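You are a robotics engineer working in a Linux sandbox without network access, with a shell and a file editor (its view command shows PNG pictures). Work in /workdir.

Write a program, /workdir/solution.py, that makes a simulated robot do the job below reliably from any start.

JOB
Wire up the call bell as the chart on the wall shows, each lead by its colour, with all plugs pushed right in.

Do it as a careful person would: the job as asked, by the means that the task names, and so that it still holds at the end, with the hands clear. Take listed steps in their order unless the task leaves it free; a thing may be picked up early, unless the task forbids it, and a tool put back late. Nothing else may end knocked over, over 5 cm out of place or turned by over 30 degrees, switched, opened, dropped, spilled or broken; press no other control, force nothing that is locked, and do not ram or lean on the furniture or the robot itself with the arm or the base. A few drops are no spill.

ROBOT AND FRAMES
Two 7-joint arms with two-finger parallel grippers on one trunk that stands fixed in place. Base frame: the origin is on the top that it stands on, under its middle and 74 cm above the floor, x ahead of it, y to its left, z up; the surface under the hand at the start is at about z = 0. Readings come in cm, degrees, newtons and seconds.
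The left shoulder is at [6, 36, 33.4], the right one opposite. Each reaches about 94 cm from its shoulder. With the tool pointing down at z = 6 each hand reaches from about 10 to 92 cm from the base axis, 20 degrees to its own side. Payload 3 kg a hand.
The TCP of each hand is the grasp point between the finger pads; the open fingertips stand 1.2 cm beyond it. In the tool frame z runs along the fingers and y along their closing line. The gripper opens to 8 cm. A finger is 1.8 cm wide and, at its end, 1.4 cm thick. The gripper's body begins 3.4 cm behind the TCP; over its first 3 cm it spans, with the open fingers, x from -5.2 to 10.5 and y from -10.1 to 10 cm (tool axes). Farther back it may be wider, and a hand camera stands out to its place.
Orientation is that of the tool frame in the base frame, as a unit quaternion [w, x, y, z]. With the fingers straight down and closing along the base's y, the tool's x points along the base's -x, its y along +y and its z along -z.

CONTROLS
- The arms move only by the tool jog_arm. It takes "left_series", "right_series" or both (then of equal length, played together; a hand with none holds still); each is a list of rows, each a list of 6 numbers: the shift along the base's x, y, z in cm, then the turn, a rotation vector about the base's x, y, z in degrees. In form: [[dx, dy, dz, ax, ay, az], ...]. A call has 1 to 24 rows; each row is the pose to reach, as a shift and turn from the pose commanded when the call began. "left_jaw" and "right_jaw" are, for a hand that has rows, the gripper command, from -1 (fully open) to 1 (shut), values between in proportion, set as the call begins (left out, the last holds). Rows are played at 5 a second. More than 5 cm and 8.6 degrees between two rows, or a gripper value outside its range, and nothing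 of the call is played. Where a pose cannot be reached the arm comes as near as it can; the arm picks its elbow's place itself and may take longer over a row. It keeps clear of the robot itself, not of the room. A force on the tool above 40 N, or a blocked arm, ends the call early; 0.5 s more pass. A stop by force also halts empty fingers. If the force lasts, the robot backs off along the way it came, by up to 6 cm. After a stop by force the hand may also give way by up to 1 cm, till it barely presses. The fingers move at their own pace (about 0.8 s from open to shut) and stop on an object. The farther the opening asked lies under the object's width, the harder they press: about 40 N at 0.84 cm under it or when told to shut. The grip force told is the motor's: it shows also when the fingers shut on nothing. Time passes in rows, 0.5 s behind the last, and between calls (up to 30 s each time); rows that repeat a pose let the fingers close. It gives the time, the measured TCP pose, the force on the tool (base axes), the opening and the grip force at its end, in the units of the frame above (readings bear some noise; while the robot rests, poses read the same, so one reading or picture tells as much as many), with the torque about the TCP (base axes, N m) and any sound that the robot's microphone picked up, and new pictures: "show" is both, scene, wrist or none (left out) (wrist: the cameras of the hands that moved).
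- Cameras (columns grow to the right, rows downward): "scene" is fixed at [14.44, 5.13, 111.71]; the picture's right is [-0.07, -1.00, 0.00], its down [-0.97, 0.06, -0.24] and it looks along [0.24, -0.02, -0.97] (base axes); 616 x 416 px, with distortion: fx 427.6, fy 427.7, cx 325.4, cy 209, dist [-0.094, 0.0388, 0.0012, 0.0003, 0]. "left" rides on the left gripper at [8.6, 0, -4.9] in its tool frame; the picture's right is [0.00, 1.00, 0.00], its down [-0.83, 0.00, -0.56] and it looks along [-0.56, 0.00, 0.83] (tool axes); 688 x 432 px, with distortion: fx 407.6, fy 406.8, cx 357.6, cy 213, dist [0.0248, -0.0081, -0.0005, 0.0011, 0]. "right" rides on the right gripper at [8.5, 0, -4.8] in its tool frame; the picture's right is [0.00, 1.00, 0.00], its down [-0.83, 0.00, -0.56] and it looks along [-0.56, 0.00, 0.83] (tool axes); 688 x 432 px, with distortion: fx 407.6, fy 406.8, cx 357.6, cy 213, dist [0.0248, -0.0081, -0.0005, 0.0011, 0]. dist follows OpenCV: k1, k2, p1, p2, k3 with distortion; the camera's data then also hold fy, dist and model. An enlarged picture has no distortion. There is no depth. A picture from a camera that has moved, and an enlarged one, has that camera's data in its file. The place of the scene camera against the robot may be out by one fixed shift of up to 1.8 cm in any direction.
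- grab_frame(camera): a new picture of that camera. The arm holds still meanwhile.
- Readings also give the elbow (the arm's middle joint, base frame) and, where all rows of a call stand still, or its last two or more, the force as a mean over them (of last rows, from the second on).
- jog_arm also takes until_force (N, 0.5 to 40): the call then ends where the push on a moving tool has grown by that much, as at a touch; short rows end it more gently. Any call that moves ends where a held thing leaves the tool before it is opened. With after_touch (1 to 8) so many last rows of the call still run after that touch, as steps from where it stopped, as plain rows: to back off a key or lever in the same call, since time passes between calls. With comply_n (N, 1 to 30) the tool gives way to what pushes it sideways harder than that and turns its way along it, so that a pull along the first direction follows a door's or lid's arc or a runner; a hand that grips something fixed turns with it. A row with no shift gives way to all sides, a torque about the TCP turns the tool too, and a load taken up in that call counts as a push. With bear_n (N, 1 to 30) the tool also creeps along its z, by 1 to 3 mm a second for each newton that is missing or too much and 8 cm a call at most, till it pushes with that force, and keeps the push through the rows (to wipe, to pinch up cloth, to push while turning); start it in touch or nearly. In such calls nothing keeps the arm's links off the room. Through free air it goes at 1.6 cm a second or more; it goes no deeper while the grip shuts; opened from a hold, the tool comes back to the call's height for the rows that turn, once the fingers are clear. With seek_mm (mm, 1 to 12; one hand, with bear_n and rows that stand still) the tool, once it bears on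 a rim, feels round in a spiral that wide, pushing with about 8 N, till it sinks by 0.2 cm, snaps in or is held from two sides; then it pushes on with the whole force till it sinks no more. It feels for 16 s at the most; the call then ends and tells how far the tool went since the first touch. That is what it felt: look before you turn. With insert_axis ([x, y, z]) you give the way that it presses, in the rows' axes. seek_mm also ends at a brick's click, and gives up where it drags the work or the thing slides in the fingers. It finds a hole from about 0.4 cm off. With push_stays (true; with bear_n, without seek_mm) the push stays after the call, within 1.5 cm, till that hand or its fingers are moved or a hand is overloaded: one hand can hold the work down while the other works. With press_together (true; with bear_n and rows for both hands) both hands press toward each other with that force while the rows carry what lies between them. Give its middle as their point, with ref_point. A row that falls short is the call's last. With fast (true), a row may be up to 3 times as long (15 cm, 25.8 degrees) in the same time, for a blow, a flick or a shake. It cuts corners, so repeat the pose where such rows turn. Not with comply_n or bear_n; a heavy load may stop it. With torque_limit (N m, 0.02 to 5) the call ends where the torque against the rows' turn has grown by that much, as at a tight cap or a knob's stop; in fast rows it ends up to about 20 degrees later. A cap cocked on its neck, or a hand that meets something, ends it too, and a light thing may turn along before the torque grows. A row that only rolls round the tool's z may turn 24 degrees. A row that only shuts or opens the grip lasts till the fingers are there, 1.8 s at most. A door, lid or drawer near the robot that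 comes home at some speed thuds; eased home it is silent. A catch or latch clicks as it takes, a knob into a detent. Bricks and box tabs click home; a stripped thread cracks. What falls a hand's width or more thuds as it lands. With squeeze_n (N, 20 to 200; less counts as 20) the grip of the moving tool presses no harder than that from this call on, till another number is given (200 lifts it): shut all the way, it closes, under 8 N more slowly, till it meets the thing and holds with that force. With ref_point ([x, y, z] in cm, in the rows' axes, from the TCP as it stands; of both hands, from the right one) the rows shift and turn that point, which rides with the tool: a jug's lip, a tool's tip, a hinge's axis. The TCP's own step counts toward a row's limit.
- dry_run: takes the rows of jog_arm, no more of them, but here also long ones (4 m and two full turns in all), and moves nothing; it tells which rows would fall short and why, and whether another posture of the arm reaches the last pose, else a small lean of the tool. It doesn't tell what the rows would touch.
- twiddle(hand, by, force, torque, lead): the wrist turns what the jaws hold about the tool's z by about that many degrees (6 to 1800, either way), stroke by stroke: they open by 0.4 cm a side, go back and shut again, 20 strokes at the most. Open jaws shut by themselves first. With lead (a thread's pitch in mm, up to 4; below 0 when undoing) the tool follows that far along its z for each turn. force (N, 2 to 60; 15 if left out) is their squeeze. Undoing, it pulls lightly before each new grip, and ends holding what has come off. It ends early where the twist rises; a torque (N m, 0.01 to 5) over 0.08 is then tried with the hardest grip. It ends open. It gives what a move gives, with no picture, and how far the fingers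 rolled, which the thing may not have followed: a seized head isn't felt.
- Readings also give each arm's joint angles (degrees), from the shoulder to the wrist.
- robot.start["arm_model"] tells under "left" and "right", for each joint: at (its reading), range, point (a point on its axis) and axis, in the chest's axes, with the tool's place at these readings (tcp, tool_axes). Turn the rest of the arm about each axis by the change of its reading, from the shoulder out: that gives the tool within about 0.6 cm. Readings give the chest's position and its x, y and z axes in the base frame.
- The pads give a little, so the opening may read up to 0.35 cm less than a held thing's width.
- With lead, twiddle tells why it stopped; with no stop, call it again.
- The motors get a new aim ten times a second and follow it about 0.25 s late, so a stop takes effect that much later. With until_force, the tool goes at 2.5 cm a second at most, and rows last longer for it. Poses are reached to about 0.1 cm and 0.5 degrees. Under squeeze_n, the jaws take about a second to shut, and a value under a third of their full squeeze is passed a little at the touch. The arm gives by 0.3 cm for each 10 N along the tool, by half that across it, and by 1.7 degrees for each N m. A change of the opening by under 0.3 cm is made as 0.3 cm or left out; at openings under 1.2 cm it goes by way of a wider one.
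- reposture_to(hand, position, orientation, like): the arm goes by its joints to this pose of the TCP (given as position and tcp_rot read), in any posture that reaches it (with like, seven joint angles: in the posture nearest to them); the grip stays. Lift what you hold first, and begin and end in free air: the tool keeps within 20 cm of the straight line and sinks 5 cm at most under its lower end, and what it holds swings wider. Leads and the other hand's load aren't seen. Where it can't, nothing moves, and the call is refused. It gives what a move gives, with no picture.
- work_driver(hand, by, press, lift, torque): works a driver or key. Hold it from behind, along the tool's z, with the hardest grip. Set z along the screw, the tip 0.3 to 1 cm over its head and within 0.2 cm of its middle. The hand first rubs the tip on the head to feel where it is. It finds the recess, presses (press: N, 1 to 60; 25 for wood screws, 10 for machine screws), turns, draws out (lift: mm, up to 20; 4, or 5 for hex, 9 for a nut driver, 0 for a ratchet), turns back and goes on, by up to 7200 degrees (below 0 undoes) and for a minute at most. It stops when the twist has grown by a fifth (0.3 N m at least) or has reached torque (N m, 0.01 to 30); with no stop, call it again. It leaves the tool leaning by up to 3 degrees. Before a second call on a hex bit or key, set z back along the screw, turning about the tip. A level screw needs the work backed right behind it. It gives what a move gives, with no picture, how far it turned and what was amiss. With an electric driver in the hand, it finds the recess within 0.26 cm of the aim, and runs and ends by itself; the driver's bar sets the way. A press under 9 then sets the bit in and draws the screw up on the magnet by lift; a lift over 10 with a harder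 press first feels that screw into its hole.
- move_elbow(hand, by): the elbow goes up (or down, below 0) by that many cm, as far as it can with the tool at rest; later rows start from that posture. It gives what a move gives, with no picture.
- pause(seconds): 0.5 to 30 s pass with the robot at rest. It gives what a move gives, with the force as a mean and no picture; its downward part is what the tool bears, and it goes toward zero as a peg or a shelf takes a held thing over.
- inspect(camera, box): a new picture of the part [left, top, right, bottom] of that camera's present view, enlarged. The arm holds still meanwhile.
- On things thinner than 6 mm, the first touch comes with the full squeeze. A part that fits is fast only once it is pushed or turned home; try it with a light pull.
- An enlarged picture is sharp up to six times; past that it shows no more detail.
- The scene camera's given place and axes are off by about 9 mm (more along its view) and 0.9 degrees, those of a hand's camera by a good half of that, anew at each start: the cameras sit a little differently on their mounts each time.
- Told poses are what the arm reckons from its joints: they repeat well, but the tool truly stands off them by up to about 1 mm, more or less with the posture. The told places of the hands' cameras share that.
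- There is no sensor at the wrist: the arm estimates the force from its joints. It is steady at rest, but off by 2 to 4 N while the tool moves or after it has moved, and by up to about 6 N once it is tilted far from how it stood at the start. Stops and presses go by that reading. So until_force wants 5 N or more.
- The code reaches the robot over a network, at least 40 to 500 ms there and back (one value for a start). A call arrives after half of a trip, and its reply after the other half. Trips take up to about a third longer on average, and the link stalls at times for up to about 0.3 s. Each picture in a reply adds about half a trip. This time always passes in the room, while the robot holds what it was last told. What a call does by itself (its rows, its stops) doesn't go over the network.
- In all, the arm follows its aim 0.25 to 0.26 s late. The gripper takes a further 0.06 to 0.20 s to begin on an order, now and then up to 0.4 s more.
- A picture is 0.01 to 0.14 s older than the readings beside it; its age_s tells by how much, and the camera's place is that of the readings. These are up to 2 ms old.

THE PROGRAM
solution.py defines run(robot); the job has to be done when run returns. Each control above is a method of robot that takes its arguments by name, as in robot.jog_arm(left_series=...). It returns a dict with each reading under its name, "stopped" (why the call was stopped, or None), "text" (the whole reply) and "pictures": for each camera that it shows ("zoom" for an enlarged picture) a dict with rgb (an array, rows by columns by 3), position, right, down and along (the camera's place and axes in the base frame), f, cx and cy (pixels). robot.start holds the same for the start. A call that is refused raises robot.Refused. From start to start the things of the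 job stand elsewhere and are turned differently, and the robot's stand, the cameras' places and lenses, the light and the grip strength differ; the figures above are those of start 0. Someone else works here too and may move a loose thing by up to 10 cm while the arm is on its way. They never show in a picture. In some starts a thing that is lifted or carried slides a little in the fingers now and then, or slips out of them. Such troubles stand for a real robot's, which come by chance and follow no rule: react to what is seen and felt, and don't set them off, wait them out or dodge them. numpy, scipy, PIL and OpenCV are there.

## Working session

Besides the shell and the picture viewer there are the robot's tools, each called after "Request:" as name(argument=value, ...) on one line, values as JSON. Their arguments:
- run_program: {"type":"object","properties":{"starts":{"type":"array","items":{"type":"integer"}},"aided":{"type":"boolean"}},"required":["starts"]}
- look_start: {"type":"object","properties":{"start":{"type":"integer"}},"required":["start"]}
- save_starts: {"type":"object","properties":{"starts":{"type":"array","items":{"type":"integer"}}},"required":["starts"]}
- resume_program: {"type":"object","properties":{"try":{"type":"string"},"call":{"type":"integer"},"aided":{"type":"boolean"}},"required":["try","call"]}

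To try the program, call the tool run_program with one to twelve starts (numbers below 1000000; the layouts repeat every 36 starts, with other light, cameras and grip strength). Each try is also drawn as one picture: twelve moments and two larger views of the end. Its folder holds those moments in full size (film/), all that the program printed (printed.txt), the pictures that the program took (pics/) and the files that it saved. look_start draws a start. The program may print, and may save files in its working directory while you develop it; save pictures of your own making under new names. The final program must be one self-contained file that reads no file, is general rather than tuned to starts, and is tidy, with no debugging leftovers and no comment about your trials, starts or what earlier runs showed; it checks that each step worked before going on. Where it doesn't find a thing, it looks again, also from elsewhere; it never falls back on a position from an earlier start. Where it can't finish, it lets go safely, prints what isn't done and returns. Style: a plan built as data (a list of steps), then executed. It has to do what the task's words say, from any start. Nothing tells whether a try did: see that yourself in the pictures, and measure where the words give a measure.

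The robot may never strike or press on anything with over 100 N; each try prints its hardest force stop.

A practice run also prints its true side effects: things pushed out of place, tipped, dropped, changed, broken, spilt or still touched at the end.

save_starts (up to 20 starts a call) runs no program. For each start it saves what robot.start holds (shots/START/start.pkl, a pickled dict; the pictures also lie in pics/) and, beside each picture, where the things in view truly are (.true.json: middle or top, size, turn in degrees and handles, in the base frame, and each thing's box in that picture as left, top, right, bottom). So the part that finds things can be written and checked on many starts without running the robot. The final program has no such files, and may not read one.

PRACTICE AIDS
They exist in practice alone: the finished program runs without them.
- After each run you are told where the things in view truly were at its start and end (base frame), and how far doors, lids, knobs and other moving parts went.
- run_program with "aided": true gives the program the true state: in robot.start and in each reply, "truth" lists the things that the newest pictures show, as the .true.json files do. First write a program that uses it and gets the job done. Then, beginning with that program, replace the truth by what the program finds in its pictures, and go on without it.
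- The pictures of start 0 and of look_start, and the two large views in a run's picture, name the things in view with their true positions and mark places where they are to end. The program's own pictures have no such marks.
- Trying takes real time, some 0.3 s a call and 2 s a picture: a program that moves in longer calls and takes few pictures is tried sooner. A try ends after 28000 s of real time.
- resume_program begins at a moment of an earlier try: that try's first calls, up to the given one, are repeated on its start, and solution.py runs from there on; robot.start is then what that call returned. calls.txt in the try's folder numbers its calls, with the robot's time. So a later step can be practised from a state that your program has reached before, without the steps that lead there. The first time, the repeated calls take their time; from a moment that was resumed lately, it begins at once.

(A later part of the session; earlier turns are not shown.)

View /workdir/tmp/sheet0.png

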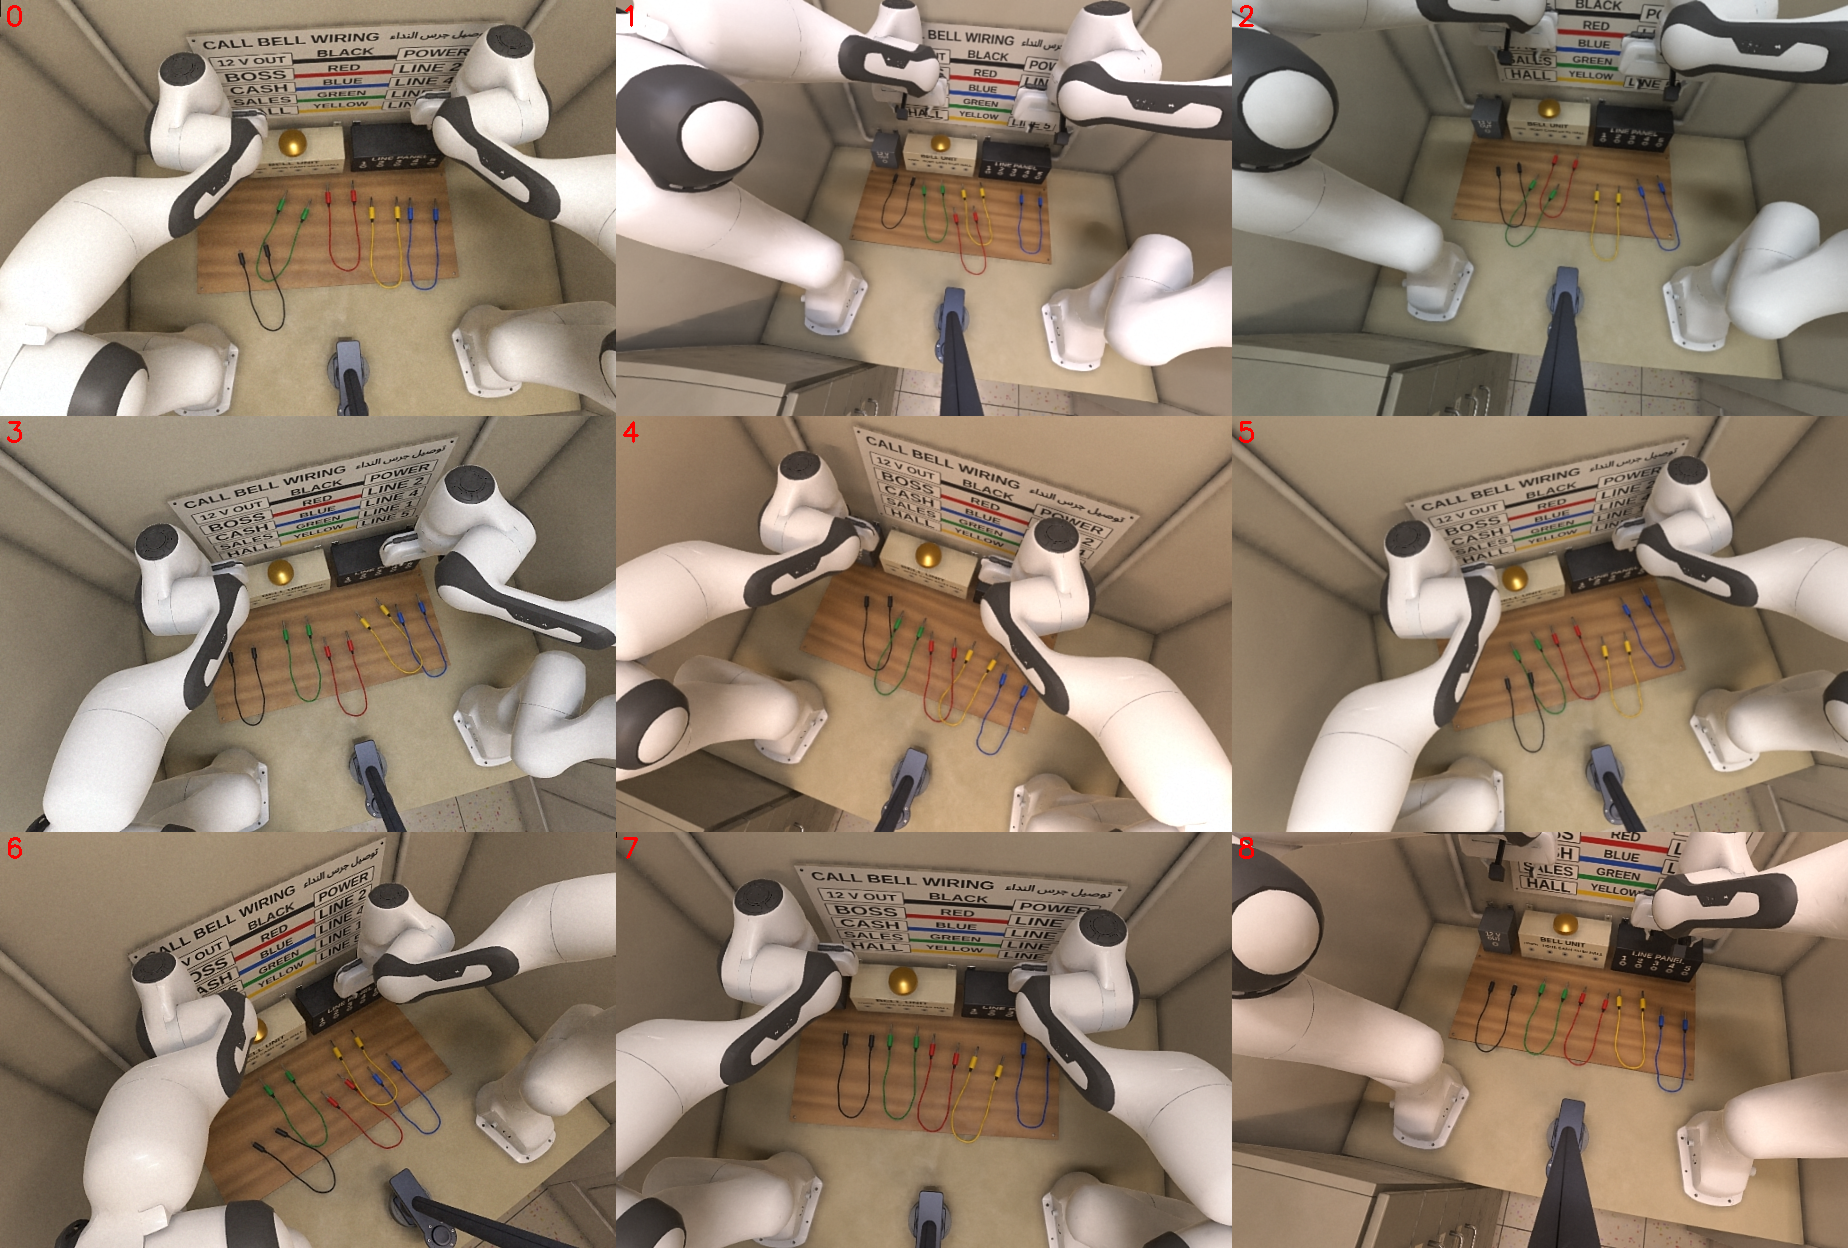

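View /workdir/tmp/sheet1.png

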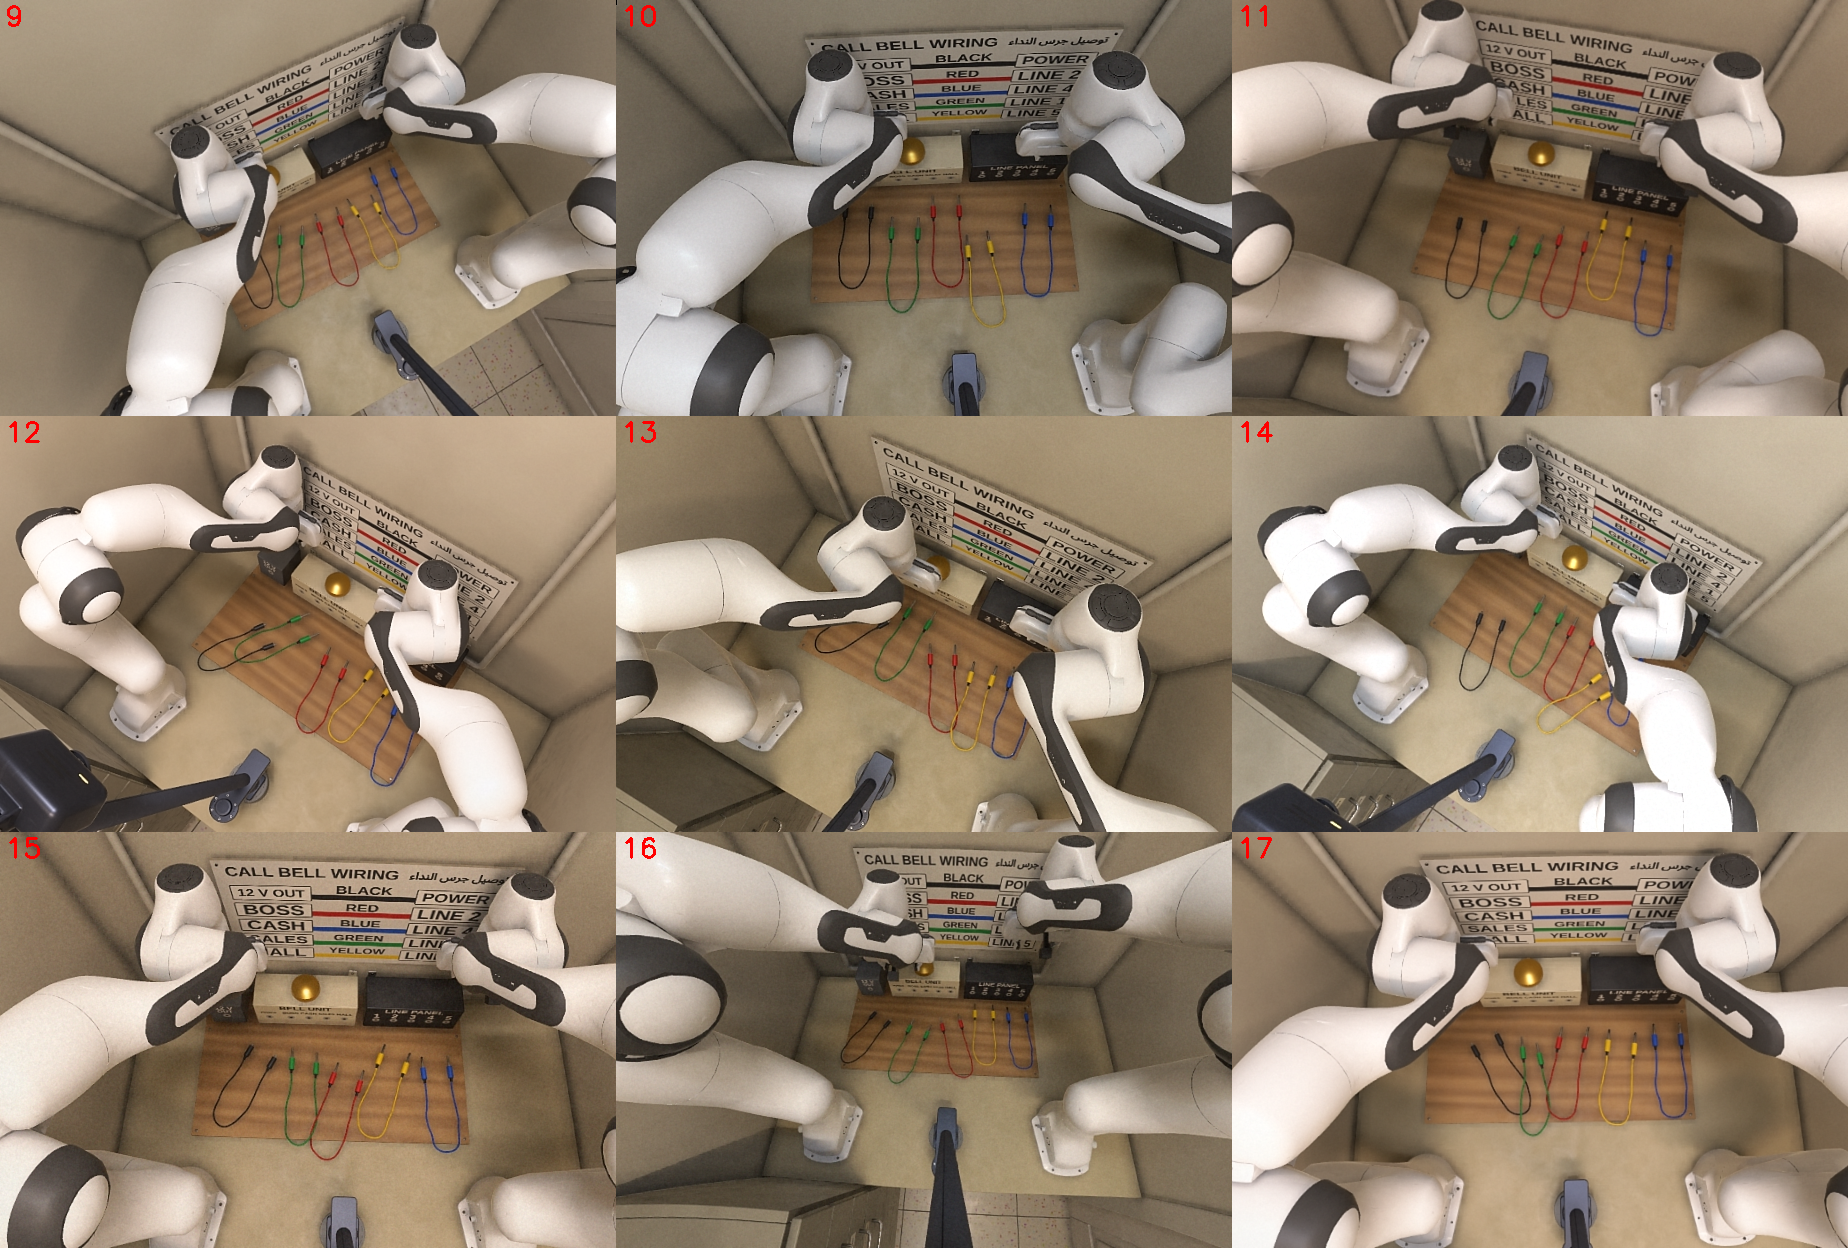

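```bash
cd /workdir; cat > tmp/tr.py <<'E'
import json,pickle,numpy as np
for s in range(36):
    d=pickle.load(open(f'shots/{s}/start.pkl','rb'))
    T={}
    out=[]
    t=json.load(open(f'shots/{s}/pics/000_scene.true.json'))
    names=set(x['name'] for x in t['things'])
    p=[x for x in t['things'] if 'plug' in x['name']]
    print(s, ' '.join(f"{x['name'][:3]}({x['centre'][0]:.0f},{x['centre'][1]:.0f},{x['centre'][2]:.1f},{x['yaw']+90:.0f})" for x in p), [n for n in names if 'plug' not in n and 'lead' not in n])
for s in range(36):
    d=pickle.load(open(f'shots/{s}/start.pkl','rb'))
    c=d['pictures']['scene']
    print(s,d['left_position'],d['right_position'],d['left_joint angles'][:3],d['right_joint angles'][:3],c['position'],c['f'],d['pictures']['left']['f'], 'head' in d['text'])
E
python3 tmp/tr.py
```

```text
0 bla(29,25,1.3,14) bla(30,19,1.4,12) gre(43,14,1.3,-25) gre(40,8,1.3,-25) red(45,2,1.3,0) red(45,-5,1.3,0) yel(40,-9,1.3,-3) yel(39,-16,1.3,-3) blu(39,-20,1.3,-6) blu(38,-26,1.3,-6) []
1 bla(46,26,1.3,-5) bla(45,19,1.3,-5) gre(43,15,1.3,11) gre(44,8,1.3,11) red(33,2,1.3,16) red(35,-4,1.3,15) yel(43,0,1.3,13) yel(45,-6,1.3,13) blu(44,-21,1.3,-2) blu(44,-27,1.3,-2) []
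2 bla(38,25,1.3,15) bla(40,18,1.3,15) gre(35,13,1.3,-19) gre(32,6,1.3,-21) red(45,7,1.3,-10) red(44,0,1.3,-10) yel(33,-7,1.3,-1) yel(33,-14,1.3,-1) blu(36,-20,1.3,18) blu(38,-27,1.3,18) []
3 bla(38,30,1.3,-3) bla(38,23,1.3,-3) gre(41,13,1.3,-2) gre(41,6,1.3,-2) red(34,3,1.3,1) red(34,-4,1.3,1) yel(39,-9,1.3,25) yel(42,-16,1.3,23) blu(38,-20,1.3,4) blu(40,-27,1.3,5) []
4 bla(40,29,1.3,21) bla(42,23,1.3,21) gre(38,18,1.3,-2) gre(38,11,1.3,0) red(35,7,1.3,17) red(36,1,1.3,16) yel(36,-4,1.3,-5) yel(36,-11,1.3,-13) blu(33,-15,1.3,-1) blu(32,-21,1.3,-8) []
5 bla(30,20,1.3,-1) bla(30,13,1.4,-3) gre(38,15,1.3,13) gre(39,9,1.3,13) red(40,4,1.3,6) red(40,-3,1.3,6) yel(32,-9,1.3,-4) yel(32,-16,1.3,-4) blu(43,-19,1.3,9) blu(44,-25,1.3,9) []
6 bla(32,24,1.3,25) bla(32,17,1.3,30) gre(44,14,1.3,5) gre(44,7,1.3,3) red(32,2,1.3,14) red(34,-5,1.3,14) yel(43,-7,1.3,-5) yel(43,-14,1.3,-5) blu(31,-12,1.3,4) blu(32,-19,1.3,4) []
7 bla(42,25,1.3,0) bla(42,18,1.3,0) gre(44,13,1.3,0) gre(44,7,1.3,0) red(42,2,1.3,-4) red(40,-4,1.3,-7) yel(40,-8,1.3,-15) yel(38,-15,1.3,-16) blu(44,-21,1.3,-4) blu(44,-28,1.3,-4) []
8 bla(38,29,1.3,-1) bla(38,22,1.3,-1) gre(41,14,1.3,-5) gre(40,8,1.3,-5) red(40,2,1.3,-8) red(39,-4,1.3,-8) yel(41,-8,1.3,5) yel(41,-15,1.3,5) blu(37,-21,1.3,1) blu(37,-27,1.3,1) []
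9 bla(44,29,1.3,-8) gre(40,15,1.3,-28) gre(37,9,1.3,-28) red(38,3,1.3,-10) red(37,-4,1.3,-10) yel(38,-9,1.3,4) yel(36,-16,1.3,-3) blu(44,-19,1.3,-7) blu(43,-26,1.3,-7) []
10 bla(44,28,1.3,-5) bla(43,22,1.3,-5) gre(38,16,1.3,-4) gre(38,10,1.3,-4) red(44,5,1.3,-1) red(44,-1,1.3,-1) yel(33,-3,1.3,2) yel(34,-9,1.3,8) blu(40,-18,1.3,-6) blu(40,-25,1.3,-6) []
11 bla(36,29,1.3,5) bla(37,22,1.3,5) gre(35,13,1.3,-7) gre(34,6,1.3,-7) red(38,2,1.3,-3) red(38,-5,1.3,-3) yel(45,-9,1.3,-5) yel(44,-16,1.3,-5) blu(38,-21,1.3,1) blu(39,-27,1.3,1) []
12 bla(36,24,1.3,-30) bla(33,18,1.3,-34) gre(45,16,1.3,-31) gre(41,11,1.3,-31) red(39,3,1.3,13) red(39,-3,1.3,11) yel(43,-9,1.3,0) yel(42,-16,1.3,-7) blu(38,-20,1.3,11) blu(40,-27,1.3,11) []
13 bla(41,24,1.3,-34) bla(37,18,1.3,-34) gre(44,14,1.3,-4) gre(44,7,1.3,-4) red(35,2,1.3,28) red(38,-4,1.3,25) yel(36,-10,1.3,11) yel(38,-16,1.3,6) blu(40,-20,1.3,9) blu(41,-27,1.3,9) []
14 bla(30,26,1.3,15) bla(31,19,1.3,15) gre(42,14,1.3,5) gre(42,7,1.3,5) red(41,2,1.3,6) red(42,-4,1.3,6) yel(33,-11,1.3,-20) yel(30,-16,1.3,-28) blu(44,-12,1.3,-9) blu(43,-18,1.3,-10) []
15 bla(42,25,1.3,-26) bla(39,19,1.3,-26) gre(40,14,1.3,0) gre(39,7,1.3,-1) red(37,3,1.3,-18) red(35,-4,1.3,-15) yel(42,-9,1.3,-19) yel(40,-16,1.3,-19) blu(39,-20,1.3,5) blu(39,-27,1.3,5) []
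16 bla(41,29,1.3,-32) bla(38,23,1.3,-32) gre(37,14,1.3,-19) gre(35,8,1.3,-19) red(38,3,1.3,14) red(40,-4,1.3,14) yel(44,-9,1.3,0) yel(44,-16,1.3,0) blu(44,-21,1.3,3) blu(44,-28,1.3,3) []
17 bla(39,24,1.3,29) bla(42,18,1.3,26) gre(39,12,1.3,5) gre(37,8,1.3,12) red(41,3,1.3,-12) red(41,-4,1.3,-14) yel(40,-9,1.3,-8) yel(39,-16,1.3,-8) blu(42,-21,1.3,1) blu(42,-28,1.3,1) []
18 bla(33,25,1.3,6) bla(33,20,1.3,6) gre(35,12,1.3,-26) gre(31,8,1.3,-30) red(41,4,1.3,-14) red(40,-3,1.3,-14) yel(38,-9,1.3,12) yel(39,-16,1.3,12) blu(42,-21,1.3,-2) blu(41,-28,1.3,-2) []
19 bla(41,32,1.3,22) bla(44,26,1.3,22) gre(32,23,1.3,6) gre(32,14,1.3,-1) red(43,7,1.3,-11) red(42,1,1.3,-11) yel(29,-2,1.3,19) yel(31,-9,1.3,19) blu(41,-13,1.3,-14) blu(40,-20,1.3,-14) []
20 bla(39,25,1.3,-8) bla(38,19,1.3,-8) gre(34,13,1.3,-21) gre(31,6,1.3,-21) red(40,3,1.3,24) red(43,-3,1.3,24) yel(35,-10,1.3,-6) yel(34,-16,1.3,-8) blu(45,-18,1.3,-2) blu(45,-25,1.3,-2) []
21 bla(33,17,1.3,-4) bla(33,11,1.3,-5) gre(40,13,1.3,-14) gre(36,6,1.3,-10) red(45,1,1.3,0) red(44,-5,1.3,0) yel(32,-2,1.3,22) yel(34,-8,1.3,17) blu(38,-18,1.3,-8) blu(37,-25,1.3,-8) []
22 bla(29,24,1.3,-5) bla(29,17,1.3,-5) gre(38,16,1.3,1) gre(38,9,1.3,1) red(38,3,1.3,15) red(42,-3,1.3,6) yel(39,-10,1.3,-21) yel(37,-15,1.3,-24) blu(42,-20,1.3,0) blu(42,-27,1.3,0) []
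23 bla(44,29,1.3,-11) bla(43,23,1.3,-11) gre(34,7,1.3,-7) gre(34,1,1.3,-7) red(43,10,1.3,10) red(44,3,1.3,10) yel(34,-8,1.3,13) yel(36,-14,1.3,13) blu(42,-18,1.3,-2) blu(42,-25,1.3,-2) []
24 bla(38,25,1.3,-23) bla(35,19,1.3,-23) gre(45,16,1.3,-13) gre(43,10,1.3,-13) red(34,3,1.3,-3) red(33,-4,1.3,-3) yel(38,-9,1.3,19) yel(41,-15,1.3,19) blu(33,-20,1.3,-6) blu(32,-27,1.3,-7) []
25 bla(32,30,1.3,23) bla(35,23,1.4,16) gre(44,23,1.3,5) gre(45,16,1.3,3) red(35,8,1.3,-2) red(35,1,1.3,-2) []
26 bla(35,18,1.3,-3) bla(31,8,1.4,-21) gre(44,13,1.3,-3) gre(44,6,1.3,4) red(38,2,1.3,8) red(39,-4,1.3,8) yel(36,-9,1.3,5) yel(37,-16,1.3,4) blu(44,-20,1.3,-16) blu(42,-27,1.3,-15) []
27 bla(29,24,1.3,8) bla(30,17,1.3,8) gre(42,13,1.3,3) gre(42,6,1.3,3) red(38,3,1.3,-4) red(37,-4,1.3,-4) yel(46,-4,1.3,-16) yel(44,-10,1.3,-16) blu(45,-17,1.3,-8) blu(44,-24,1.3,-8) []
28 bla(31,25,1.3,-1) bla(31,18,1.3,-1) gre(32,12,1.3,-17) gre(30,6,1.3,-17) red(45,3,1.3,-19) red(43,-4,1.3,-19) yel(34,-8,1.3,10) yel(35,-15,1.3,10) blu(44,-13,1.3,-2) blu(44,-20,1.3,-2) []
29 bla(36,28,1.3,-20) bla(34,22,1.3,-21) gre(44,24,1.3,-18) gre(42,17,1.3,-18) red(32,14,1.3,6) red(32,8,1.3,6) yel(30,-3,1.3,28) yel(30,-11,1.3,20) blu(42,-17,1.3,-3) blu(40,-23,1.3,-4) []
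30 bla(35,19,1.3,-3) bla(34,12,1.3,-3) gre(32,5,1.3,-5) gre(30,-1,1.3,-12) red(44,8,1.3,-13) red(43,1,1.3,-13) yel(45,-4,1.3,4) yel(45,-11,1.3,4) blu(35,-12,1.3,19) blu(38,-18,1.3,19) []
31 bla(44,29,1.3,14) bla(45,22,1.3,14) gre(45,17,1.3,5) gre(45,10,1.3,5) red(39,3,1.3,-9) red(38,-3,1.3,-10) yel(36,-8,1.3,9) yel(37,-15,1.3,9) blu(37,-20,1.3,20) blu(39,-27,1.3,20) []
32 bla(40,28,1.3,19) bla(42,21,1.3,19) gre(36,14,1.3,11) gre(37,7,1.3,11) red(42,2,1.3,5) red(42,-5,1.3,5) yel(34,-10,1.3,6) yel(35,-16,1.3,6) blu(44,-15,1.3,-22) blu(42,-22,1.3,-22) []
33 bla(38,26,1.3,-19) bla(36,20,1.3,-19) gre(44,16,1.3,-4) gre(43,9,1.3,-4) red(44,3,1.3,-12) red(43,-4,1.3,-12) yel(45,-9,1.3,-11) yel(44,-16,1.3,-11) blu(43,-20,1.3,-1) blu(43,-27,1.3,-1) []
34 bla(46,25,1.3,-17) bla(44,18,1.3,-17) gre(42,13,1.3,4) gre(43,6,1.3,4) red(41,1,1.3,2) red(41,-5,1.3,1) yel(41,-9,1.3,-6) yel(40,-16,1.3,-7) blu(42,-21,1.3,2) blu(43,-28,1.3,2) []
35 bla(40,30,1.3,5) bla(40,23,1.3,5) gre(34,15,1.3,4) gre(34,9,1.3,4) red(45,2,1.3,4) red(45,-4,1.3,4) yel(36,-9,1.3,3) yel(37,-16,1.3,-2) blu(43,-20,1.3,-3) blu(42,-26,1.3,-7) []
0 [50.4, 24.32, 26.53] [50.44, -24.32, 29.72] [8.9, -10.1, 5.8] [8.4, -12.8, 6.2] [ 14.44   5.13 111.71] 427.6 407.6 False
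1 [52.8, 18.55, 28.75] [44.78, -18.73, 33.93] [11.7, -5.2, 8.6] [63.1, -26.9, -35.9] [-8.18  1.06 86.73] 264.1 407.6 True
2 [53.25, 17.3, 33.33] [45.53, -16.85, 34.26] [15.8, -6.7, 5.6] [64.3, -23.7, -35.4] [-8.97  0.76 86.09] 297.4 407.6 True
3 [49.3, 26.52, 27.57] [43.8, -20.88, 33.77] [5.5, -13.8, 6.7] [56.2, -29.2, -31.5] [ 19.28   7.6  112.46] 391.6 407.6 False
4 [46.34, 33.61, 25.83] [47.45, -10.04, 27.44] [0.7, -19.1, 2.7] [26.7, -5.9, 5.3] [ 15.18  -3.68 111.07] 398.6 407.6 False
5 [47.03, 23.36, 31.15] [50.73, -23.66, 25.78] [6.9, -19.4, 9.8] [5.6, -8.7, 9.7] [ 15.39   8.44 111.76] 392.3 407.6 False
6 [51.33, 22.37, 25.92] [44.98, -18.03, 23.84] [0.7, -7.5, 15.9] [17.3, -12.5, 7.5] [  5.49  20.65 107.67] 410.8 407.6 False
7 [49.57, 26.94, 28.41] [49.14, -22.43, 26.49] [5.2, -14.2, 6.5] [-9.3, -12.6, 26.6] [ 16.01   0.79 111.99] 434.4 407.6 False
8 [50.04, 21.89, 33.22] [45.86, -15.79, 23.65] [8.9, -14.6, 8.4] [21.9, -9.3, 5.0] [-9.15  1.26 86.03] 337.3 407.6 True
9 [52.45, 19.57, 25.48] [53.3, -27.37, 23.95] [-4.5, -3.9, 23.8] [4.7, -4.0, 5.6] [ 19.58  11.53 112.22] 367.1 407.6 False
10 [51.42, 19.98, 25.86] [43.95, -20.52, 32.99] [-7.9, -6.4, 27.1] [58.9, -28.8, -34.0] [ 10.67   4.74 110.87] 434.7 407.6 False
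11 [50.39, 24.36, 29.62] [46.74, -22.26, 31.5] [6.4, -12.8, 8.0] [43.8, -21.0, -24.0] [ -2.71  -6.45 105.88] 421.7 407.6 False
12 [52.98, 24.54, 28.7] [45.95, -15.51, 31.8] [7.1, -7.9, 6.4] [65.7, -19.9, -36.5] [ -1.63 -24.   140.71] 532.7 407.6 False
13 [46.13, 15.09, 23.6] [43.33, -21.81, 34.18] [22.8, -8.4, 4.7] [50.1, -29.8, -26.8] [ 19.91  -8.41 111.9 ] 399.0 407.6 False
14 [52.45, 23.42, 23.74] [46.17, -14.93, 23.87] [-0.1, -3.9, 15.2] [22.2, -8.4, 5.6] [  6.56 -17.59 144.06] 532.7 407.6 False
15 [49.25, 26.66, 29.28] [53.14, -27.42, 25.24] [8.3, -15.3, 3.8] [4.9, -5.5, 5.3] [  3.6    3.24 108.82] 442.9 407.6 False
16 [45.98, 15.68, 23.61] [51.12, -22.84, 28.83] [19.0, -9.0, 8.0] [10.6, -10.3, 5.6] [-8.6   0.43 86.35] 261.8 407.6 True
17 [50.17, 24.93, 27.52] [51.54, -21.88, 29.33] [5.6, -11.7, 8.3] [11.6, -9.5, 5.5] [ 13.71   3.75 111.57] 440.3 407.6 False
18 [51.7, 27.43, 26.75] [49.05, -19.83, 28.17] [5.4, -9.3, 5.1] [-6.7, -12.7, 26.8] [ 14.32  -4.2  111.39] 413.1 407.6 False
19 [43.98, 29.11, 34.28] [47.35, -10.47, 30.53] [4.8, -29.2, 5.0] [26.3, -8.8, 5.2] [ -0.67  -7.48 143.06] 532.7 407.6 False
20 [52.61, 19.28, 29.29] [52.77, -18.69, 29.61] [14.8, -6.3, 4.9] [15.4, -6.0, 4.9] [-8.78e+00 -8.00e-02  8.62e+01] 255.4 407.6 True
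21 [50.14, 24.92, 26.02] [46.1, -15.08, 24.34] [4.2, -10.5, 9.8] [22.9, -9.1, 4.6] [ 11.47   0.59 111.03] 430.9 407.6 False
22 [52.41, 19.64, 25.24] [53.31, -17.07, 28.63] [-9.1, -3.9, 28.4] [16.6, -3.5, 5.1] [-9.28 -1.5  85.96] 289.0 407.6 True
23 [52.76, 18.77, 26.09] [53.25, -17.2, 28.63] [3.8, -3.4, 16.4] [16.4, -3.6, 5.2] [-8.04  0.59 86.79] 321.7 407.6 True
24 [53.44, 16.65, 29.51] [53.46, -16.65, 30.93] [15.8, -3.6, 6.4] [17.0, -4.6, 5.1] [-8.96  0.88 86.11] 298.3 407.6 True
25 [50.08, 25.03, 28.68] [46.62, -13.46, 26.64] [5.6, -12.9, 8.2] [23.1, -9.3, 5.9] [ 20.99 -25.94 106.06] 460.7 407.6 False
26 [49.47, 26.79, 23.36] [45.52, -16.73, 30.57] [6.5, -9.3, 5.5] [65.0, -21.1, -37.3] [ 10.6   -3.9  110.57] 416.3 407.6 False
27 [52.06, 20.6, 26.22] [46.76, -25.44, 31.04] [8.0, -5.5, 10.4] [5.9, -20.8, 8.3] [  4.03  11.11 108.61] 397.5 407.6 False
28 [50.73, 23.65, 25.71] [43.08, -22.24, 23.55] [0.4, -8.8, 15.0] [10.7, -18.4, 10.0] [ -2.7   11.95 105.99] 405.8 407.6 False
29 [48.89, 30.23, 34.27] [47.07, -11.63, 23.6] [2.5, -20.4, 4.8] [25.9, -4.2, 4.7] [  5.09   0.63 108.97] 418.5 407.6 False
30 [53.08, 26.95, 30.71] [48.94, -20.82, 31.51] [6.2, -10.0, 4.6] [11.1, -14.8, 8.0] [  3.58   6.3  108.76] 432.0 407.6 False
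31 [43.6, 21.3, 23.55] [49.7, -23.08, 34.27] [10.0, -17.0, 11.7] [8.2, -16.4, 7.8] [  9.33  -3.57 110.26] 418.1 407.6 False
32 [53.46, 18.37, 26.51] [49.48, -16.49, 33.92] [15.4, -2.3, 5.0] [17.0, -12.5, 6.8] [-8.62 -0.12 86.31] 281.3 407.6 True
33 [51.89, 23.08, 26.96] [43.98, -20.31, 33.36] [11.0, -7.6, 4.7] [59.1, -28.8, -33.8] [ -9.9    7.56 141.1 ] 532.7 407.6 False
34 [49.56, 25.98, 30.69] [51.52, -22.06, 26.94] [5.8, -15.7, 7.0] [12.2, -7.7, 4.8] [  4.46   5.02 109.09] 439.3 407.6 False
35 [51.22, 22.67, 27.9] [51.78, -17.24, 29.18] [10.6, -9.2, 5.7] [16.9, -6.3, 5.3] [-8.68  0.54 86.29] 307.5 407.6 True
```

```bash
cd /workdir; mkdir -p dev; cat > dev/base.py <<'E'
import numpy as np, cv2, pickle
from scipy.spatial.transform import Rotation as Rot

def quat_R(q):
    return Rot.from_quat([q[1], q[2], q[3], q[0]]).as_matrix()
def rz(d): return Rot.from_euler('z', d, degrees=True).as_matrix()
def ry(d): return Rot.from_euler('y', d, degrees=True).as_matrix()
def rx(d): return Rot.from_euler('x', d, degrees=True).as_matrix()
DOWN = np.diag([-1., 1., -1.])

class R:
    def __init__(s, robot):
        s.r = robot; s.last = robot.start; s.n = 0
    def pose(s, h):
        return np.array(s.last[h + '_position'], float), quat_R(s.last[h + '_tcp_rot'])
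    def call(s, name, **k):
        r = getattr(s.r, name)(**k)
        if 'left_position' in r: s.last = r
        if r.get('stopped'): print('STOPPED', name, r['stopped'])
        return r
    def go(s, goals, jaw=None, **kw):
        cur = {h: s.pose(h) for h in goals}
        d = {h: (np.array(goals[h][0], float) - cur[h][0], Rot.from_matrix(goals[h][1] @ cur[h][1].T).as_rotvec(degrees=True)) for h in goals}
        n = max(1, int(np.ceil(max(max(np.linalg.norm(a) / 4, np.linalg.norm(b) / 8) for a, b in d.values()))))
        done = 0
        while done < n:
            m = min(24, n - done)
            k = {h + '_series': [[*map(float, d[h][0] * i / n), *map(float, d[h][1] * i / n)] for i in range(1, m + 1)] for h in goals}
            if jaw is not None:
                for h in goals: k[h + '_jaw'] = jaw
            r = s.call('jog_arm', **k, **kw)
            done += m
            if r['stopped']: break
        for h in goals:
            p, Q = s.pose(h)
            print(h, 'at', p, 'err', np.round(p - goals[h][0], 2), round(np.degrees(Rot.from_matrix(Q @ goals[h][1].T).magnitude()), 2), s.last[h + '_joint angles'], s.last[h+'_force'], s.last['time'])
        return r
    def pic(s, cam, name, box=None):
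        r = s.r.grab_frame(camera=cam) if box is None else s.r.inspect(camera=cam, box=box)
        p = list(r['pictures'].values())[0]
        p = dict(p); p['poses'] = {h: s.pose(h) for h in ('left', 'right')}
        pickle.dump(p, open(name + '.pkl', 'wb'))
        return p
E
cat > dev/e1.py <<'E'
def run(robot):
    a = R(robot)
    a.go({'left': ([35, 22, 30], DOWN), 'right': ([35, -22, 30], DOWN)})
    for h in ('left', 'right'): a.pic(h, 'a_' + h)
    a.go({'left': ([38, 20, 20], ry(-30) @ DOWN), 'right': ([38, -16, 20], ry(-30) @ DOWN)})
    for h in ('left', 'right'): a.pic(h, 'b_' + h)
    a.go({'left': ([42, 14, 14], ry(-35) @ DOWN), 'right': ([42, -16, 14], ry(-35) @ DOWN)})
    for h in ('left', 'right'): a.pic(h, 'c_' + h)
    r = a.pic('right', 'c_zoom', [250, 150, 450, 280])
    print({k: v for k, v in r.items() if k != 'rgb'}, r['rgb'].shape)
    a.go({'left': ([30, 14, 30], ry(-50) @ DOWN), 'right': ([30, -16, 30], ry(-50) @ DOWN)})
    for h in ('left', 'right'): a.pic(h, 'd_' + h)
    a.go({'left': ([35, 45, 30], DOWN), 'right': ([35, -45, 30], DOWN)})
    a.pic('scene', 'e_scene')
    a.pic('scene', 'e_zoom', [180, 20, 480, 220])
    print(a.last['text'])
E
cat dev/base.py dev/e1.py > solution.py
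```

```text
(no output)
```

Request:
run_program(starts=[0])

```text
start 0: the program ran to its end; ended at 14 s after 16 calls; force stops 0; side effects: none; picture: runs/004_start0/film.png
truly, at the start (base frame, cm): black lead middle [18.3, 19.2, 0.8]; black plug middle [28.7, 25.2, 1.3], turned -76.0 degrees; black plug middle [30.4, 18.7, 1.4], turned -78.0 degrees; green lead middle [30.3, 16.3, 0.9]; green plug middle [43.2, 14.2, 1.3], turned -115.0 degrees; green plug middle [40.4, 8.0, 1.3], turned -115.0 degrees; red lead middle [32.0, -1.5, 0.9]; red plug middle [44.6, 2.0, 1.3], turned -90.0 degrees; red plug middle [44.6, -4.8, 1.3], turned -90.0 degrees; yellow lead middle [27.0, -12.1, 0.9]; yellow plug middle [39.7, -9.2, 1.3], turned -93.0 degrees; yellow plug middle [39.4, -16.0, 1.3], turned -93.0 degrees; blue lead middle [26.0, -21.6, 0.8]; blue plug middle [38.9, -19.5, 1.3], turned -96.0 degrees; blue plug middle [38.3, -26.2, 1.3], turned -96.0 degrees
truly, at the end (base frame, cm): black lead middle [18.3, 19.2, 0.8]; green plug middle [43.2, 14.2, 1.3], turned -115.0 degrees; green plug middle [40.4, 8.0, 1.3], turned -115.0 degrees; red lead middle [32.0, -1.5, 0.9]; red plug middle [44.6, 2.0, 1.3], turned -90.0 degrees; red plug middle [44.6, -4.8, 1.3], turned -90.0 degrees; yellow lead middle [27.0, -12.1, 0.9]; yellow plug middle [39.7, -9.2, 1.3], turned -93.0 degrees; yellow plug middle [39.4, -16.0, 1.3], turned -93.0 degrees; blue lead middle [26.0, -21.6, 0.8]; blue plug middle [38.9, -19.5, 1.3], turned -96.0 degrees
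 20.09] err [0.04 0.01 0.09] 0.38 [-3.9, -27.3, 45.7, 173.7, -2.9, 3.3, 45.3] [3.2, -1.3, 1.5] 4.3
left at [41.97 13.99 13.96] err [-0.03 -0.01 -0.04] 0.48 [-66.1, -20.1, 117.6, 164.1, 37.3, -17.5, 18.4] [1.2, 2.7, -0.2] 6.7
right at [ 42.   -16.04  14.01] err [ 0.   -0.04  0.01] 0.26 [-58.9, -27.2, 97.6, 168.7, -7.7, -18.8, 54.1] [3.2, -1.6, 0.0] 6.7
{'position': array([ 32.26, -15.91,  12.99]), 'right': array([ 0.0034,  1.    , -0.0013]), 'down': array([ 0.3558, -0.    ,  0.9346]), 'along': array([ 0.9345, -0.0037, -0.3558]), 'f': 1355.8, 'cx': 369.5, 'cy': 209.8, 'age_s': 0.028, 'poses': {'left': (array([41.97, 13.99, 13.96]), array([[-0.82362163, -0.00131569,  0.56713816],
       [-0.00250341,  0.999996  , -0.00131569],
       [-0.56713416, -0.00250341, -0.82362163]])), 'right': (array([ 42.  , -16.04,  14.01]), array([[-8.18920739e-01,  4.41481251e-03,  5.73889652e-01],
       [ 3.21168117e-03,  9.99990007e-01, -3.10975476e-03],
       [-5.73897646e-01, -7.03492079e-04, -8.18926735e-01]]))}} (433, 688, 3)
left at [33.95 14.03 24.67] err [ 3.95  0.03 -5.33] 4.98 [-1.0, -19.2, 73.1, 158.8, 115.2, -27.1, -47.9] [0.9, 3.6, -3.2] 11.2
right at [ 34.45 -15.91  24.09] err [ 4.45  0.09 -5.91] 5.59 [-5.7, -85.8, 90.7, 173.8, 89.7, 41.3, 0.6] [3.6, -0.9, -2.1] 11.2
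left at [34.08 17.94 25.31] err [ -0.92 -27.06  -4.69] 39.73 [13.0, -21.7, 49.5, 158.4, 130.7, -24.5, -73.6] [1.1, 2.2, -2.1] 13.0
right at [ 34.53 -16.03  24.08] err [-0.47 28.97 -5.92] 44.31 [-6.1, -86.4, 90.8, 173.7, 90.2, 42.1, 0.1] [3.2, -0.3, -1.3] 13.0
time: 13.0
left_position: [34.08, 17.94, 25.31]
left_tcp_rot: [0.34, 0.001, 0.941, 0.0]
left_force: [1.1, 2.2, -2.1]
left_moment: [-0.07, 0.19, 0.07]
left_opening: 8.01
left_grip_force: 0.0
left_joint angles: [13.0, -21.7, 49.5, 158.4, 130.7, -24.5, -73.6]
left_elbow: [-1.99, 31.42, 64.69]
right_position: [34.53, -16.03, 24.08]
right_tcp_rot: [0.377, -0.001, 0.926, -0.001]
right_force: [3.2, -0.3, -1.3]
right_moment: [0.37, -0.05, -0.1]
right_opening: 8.01
right_grip_force: 0.1
right_joint angles: [-6.1, -86.4, 90.8, 173.7, 90.2, 42.1, 0.1]
right_elbow: [-24.51, -24.4, 35.29]
right hand out of reach, approached as far as the arm can: row 1 (row 1: joint 4 at its end (1 is at the shoulder); short by 3.6 cm and 5.0 degrees)
left joints allow a turn about the tool's z of: [150.0, -230.0]
right joints allow a turn about the tool's z of: [110.0, -210.0]
chest position: [0.01, 0.0, 33.4]
chest axes: [[1.0, 0.0, 0.0], [0.0, 1.0, 0.0], [0.0, 0.0, 1.0]]
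```

```bash
cd /workdir; ls runs/004_start0 runs/004_start0/pics; cat runs/004_start0/calls.txt | cut -c1-200; cat > tmp/mont.py <<'E'
import cv2,pickle,numpy as np,sys
def load(f):
    if f.endswith('.pkl'): return pickle.load(open(f,'rb'))['rgb'][:,:,::-1].copy()
    return cv2.imread(f)
out=sys.argv[1]; cols=int(sys.argv[2]); ims=[]
for f in sys.argv[3:]:
    rot=f.startswith('R:')
    if rot: f=f[2:]
    im=load(f)
    if rot: im=im[::-1,::-1].copy()
    c=np.zeros((436,690,3),np.uint8)
    sc=min(436/im.shape[0],690/im.shape[1],1)
    if sc<1: im=cv2.resize(im,None,fx=sc,fy=sc,interpolation=cv2.INTER_AREA)
    c[:im.shape[0],:im.shape[1]]=im[:436,:690]
    cv2.putText(c,f.split('/')[-1],(5,20),0,0.6,(255,0,255),2)
    ims.append(c)
while len(ims)%cols: ims.append(np.zeros_like(ims[0]))
cv2.imwrite(out,np.vstack([np.hstack(ims[i:i+cols]) for i in range(0,len(ims),cols)]))
E
d=runs/004_start0; python3 tmp/mont.py tmp/m.png 2 R:$d/a_left.pkl R:$d/a_right.pkl R:$d/b_left.pkl R:$d/b_right.pkl R:$d/c_left.pkl R:$d/c_right.pkl R:$d/d_left.pkl R:$d/d_right.pkl
```

```text
runs/004_start0:
a_left.pkl
a_right.pkl
b_left.pkl
b_right.pkl
c_left.pkl
c_right.pkl
c_zoom.pkl
calls.txt
d_left.pkl
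d_right.pkl
e_scene.pkl
e_zoom.pkl
film
film.png
pics
printed.txt
solution.py

runs/004_start0/pics:
000_left.json
000_left.png
000_right.json
000_right.png
000_scene.json
000_scene.png
002_left.json
002_left.png
003_right.json
003_right.png
005_left.json
005_left.png
006_right.json
006_right.png
009_left.json
009_left.png
010_right.json
010_right.png
011_zoom.json
011_zoom.png
013_left.json
013_left.png
014_right.json
014_right.png
017_scene.json
017_scene.png
018_zoom.json
018_zoom.png
1 1.5 s jog_arm
2 1.7 s grab_frame
3 2.1 s grab_frame
4 4.3 s jog_arm
5 4.6 s grab_frame
6 5.0 s grab_frame
7 6.7 s jog_arm
8 7.0 s grab_frame
9 7.4 s grab_frame
10 7.8 s inspect
11 11.2 s jog_arm
12 11.5 s grab_frame
13 11.9 s grab_frame
14 13.0 s jog_arm
15 13.2 s grab_frame
16 13.7 s inspect
```

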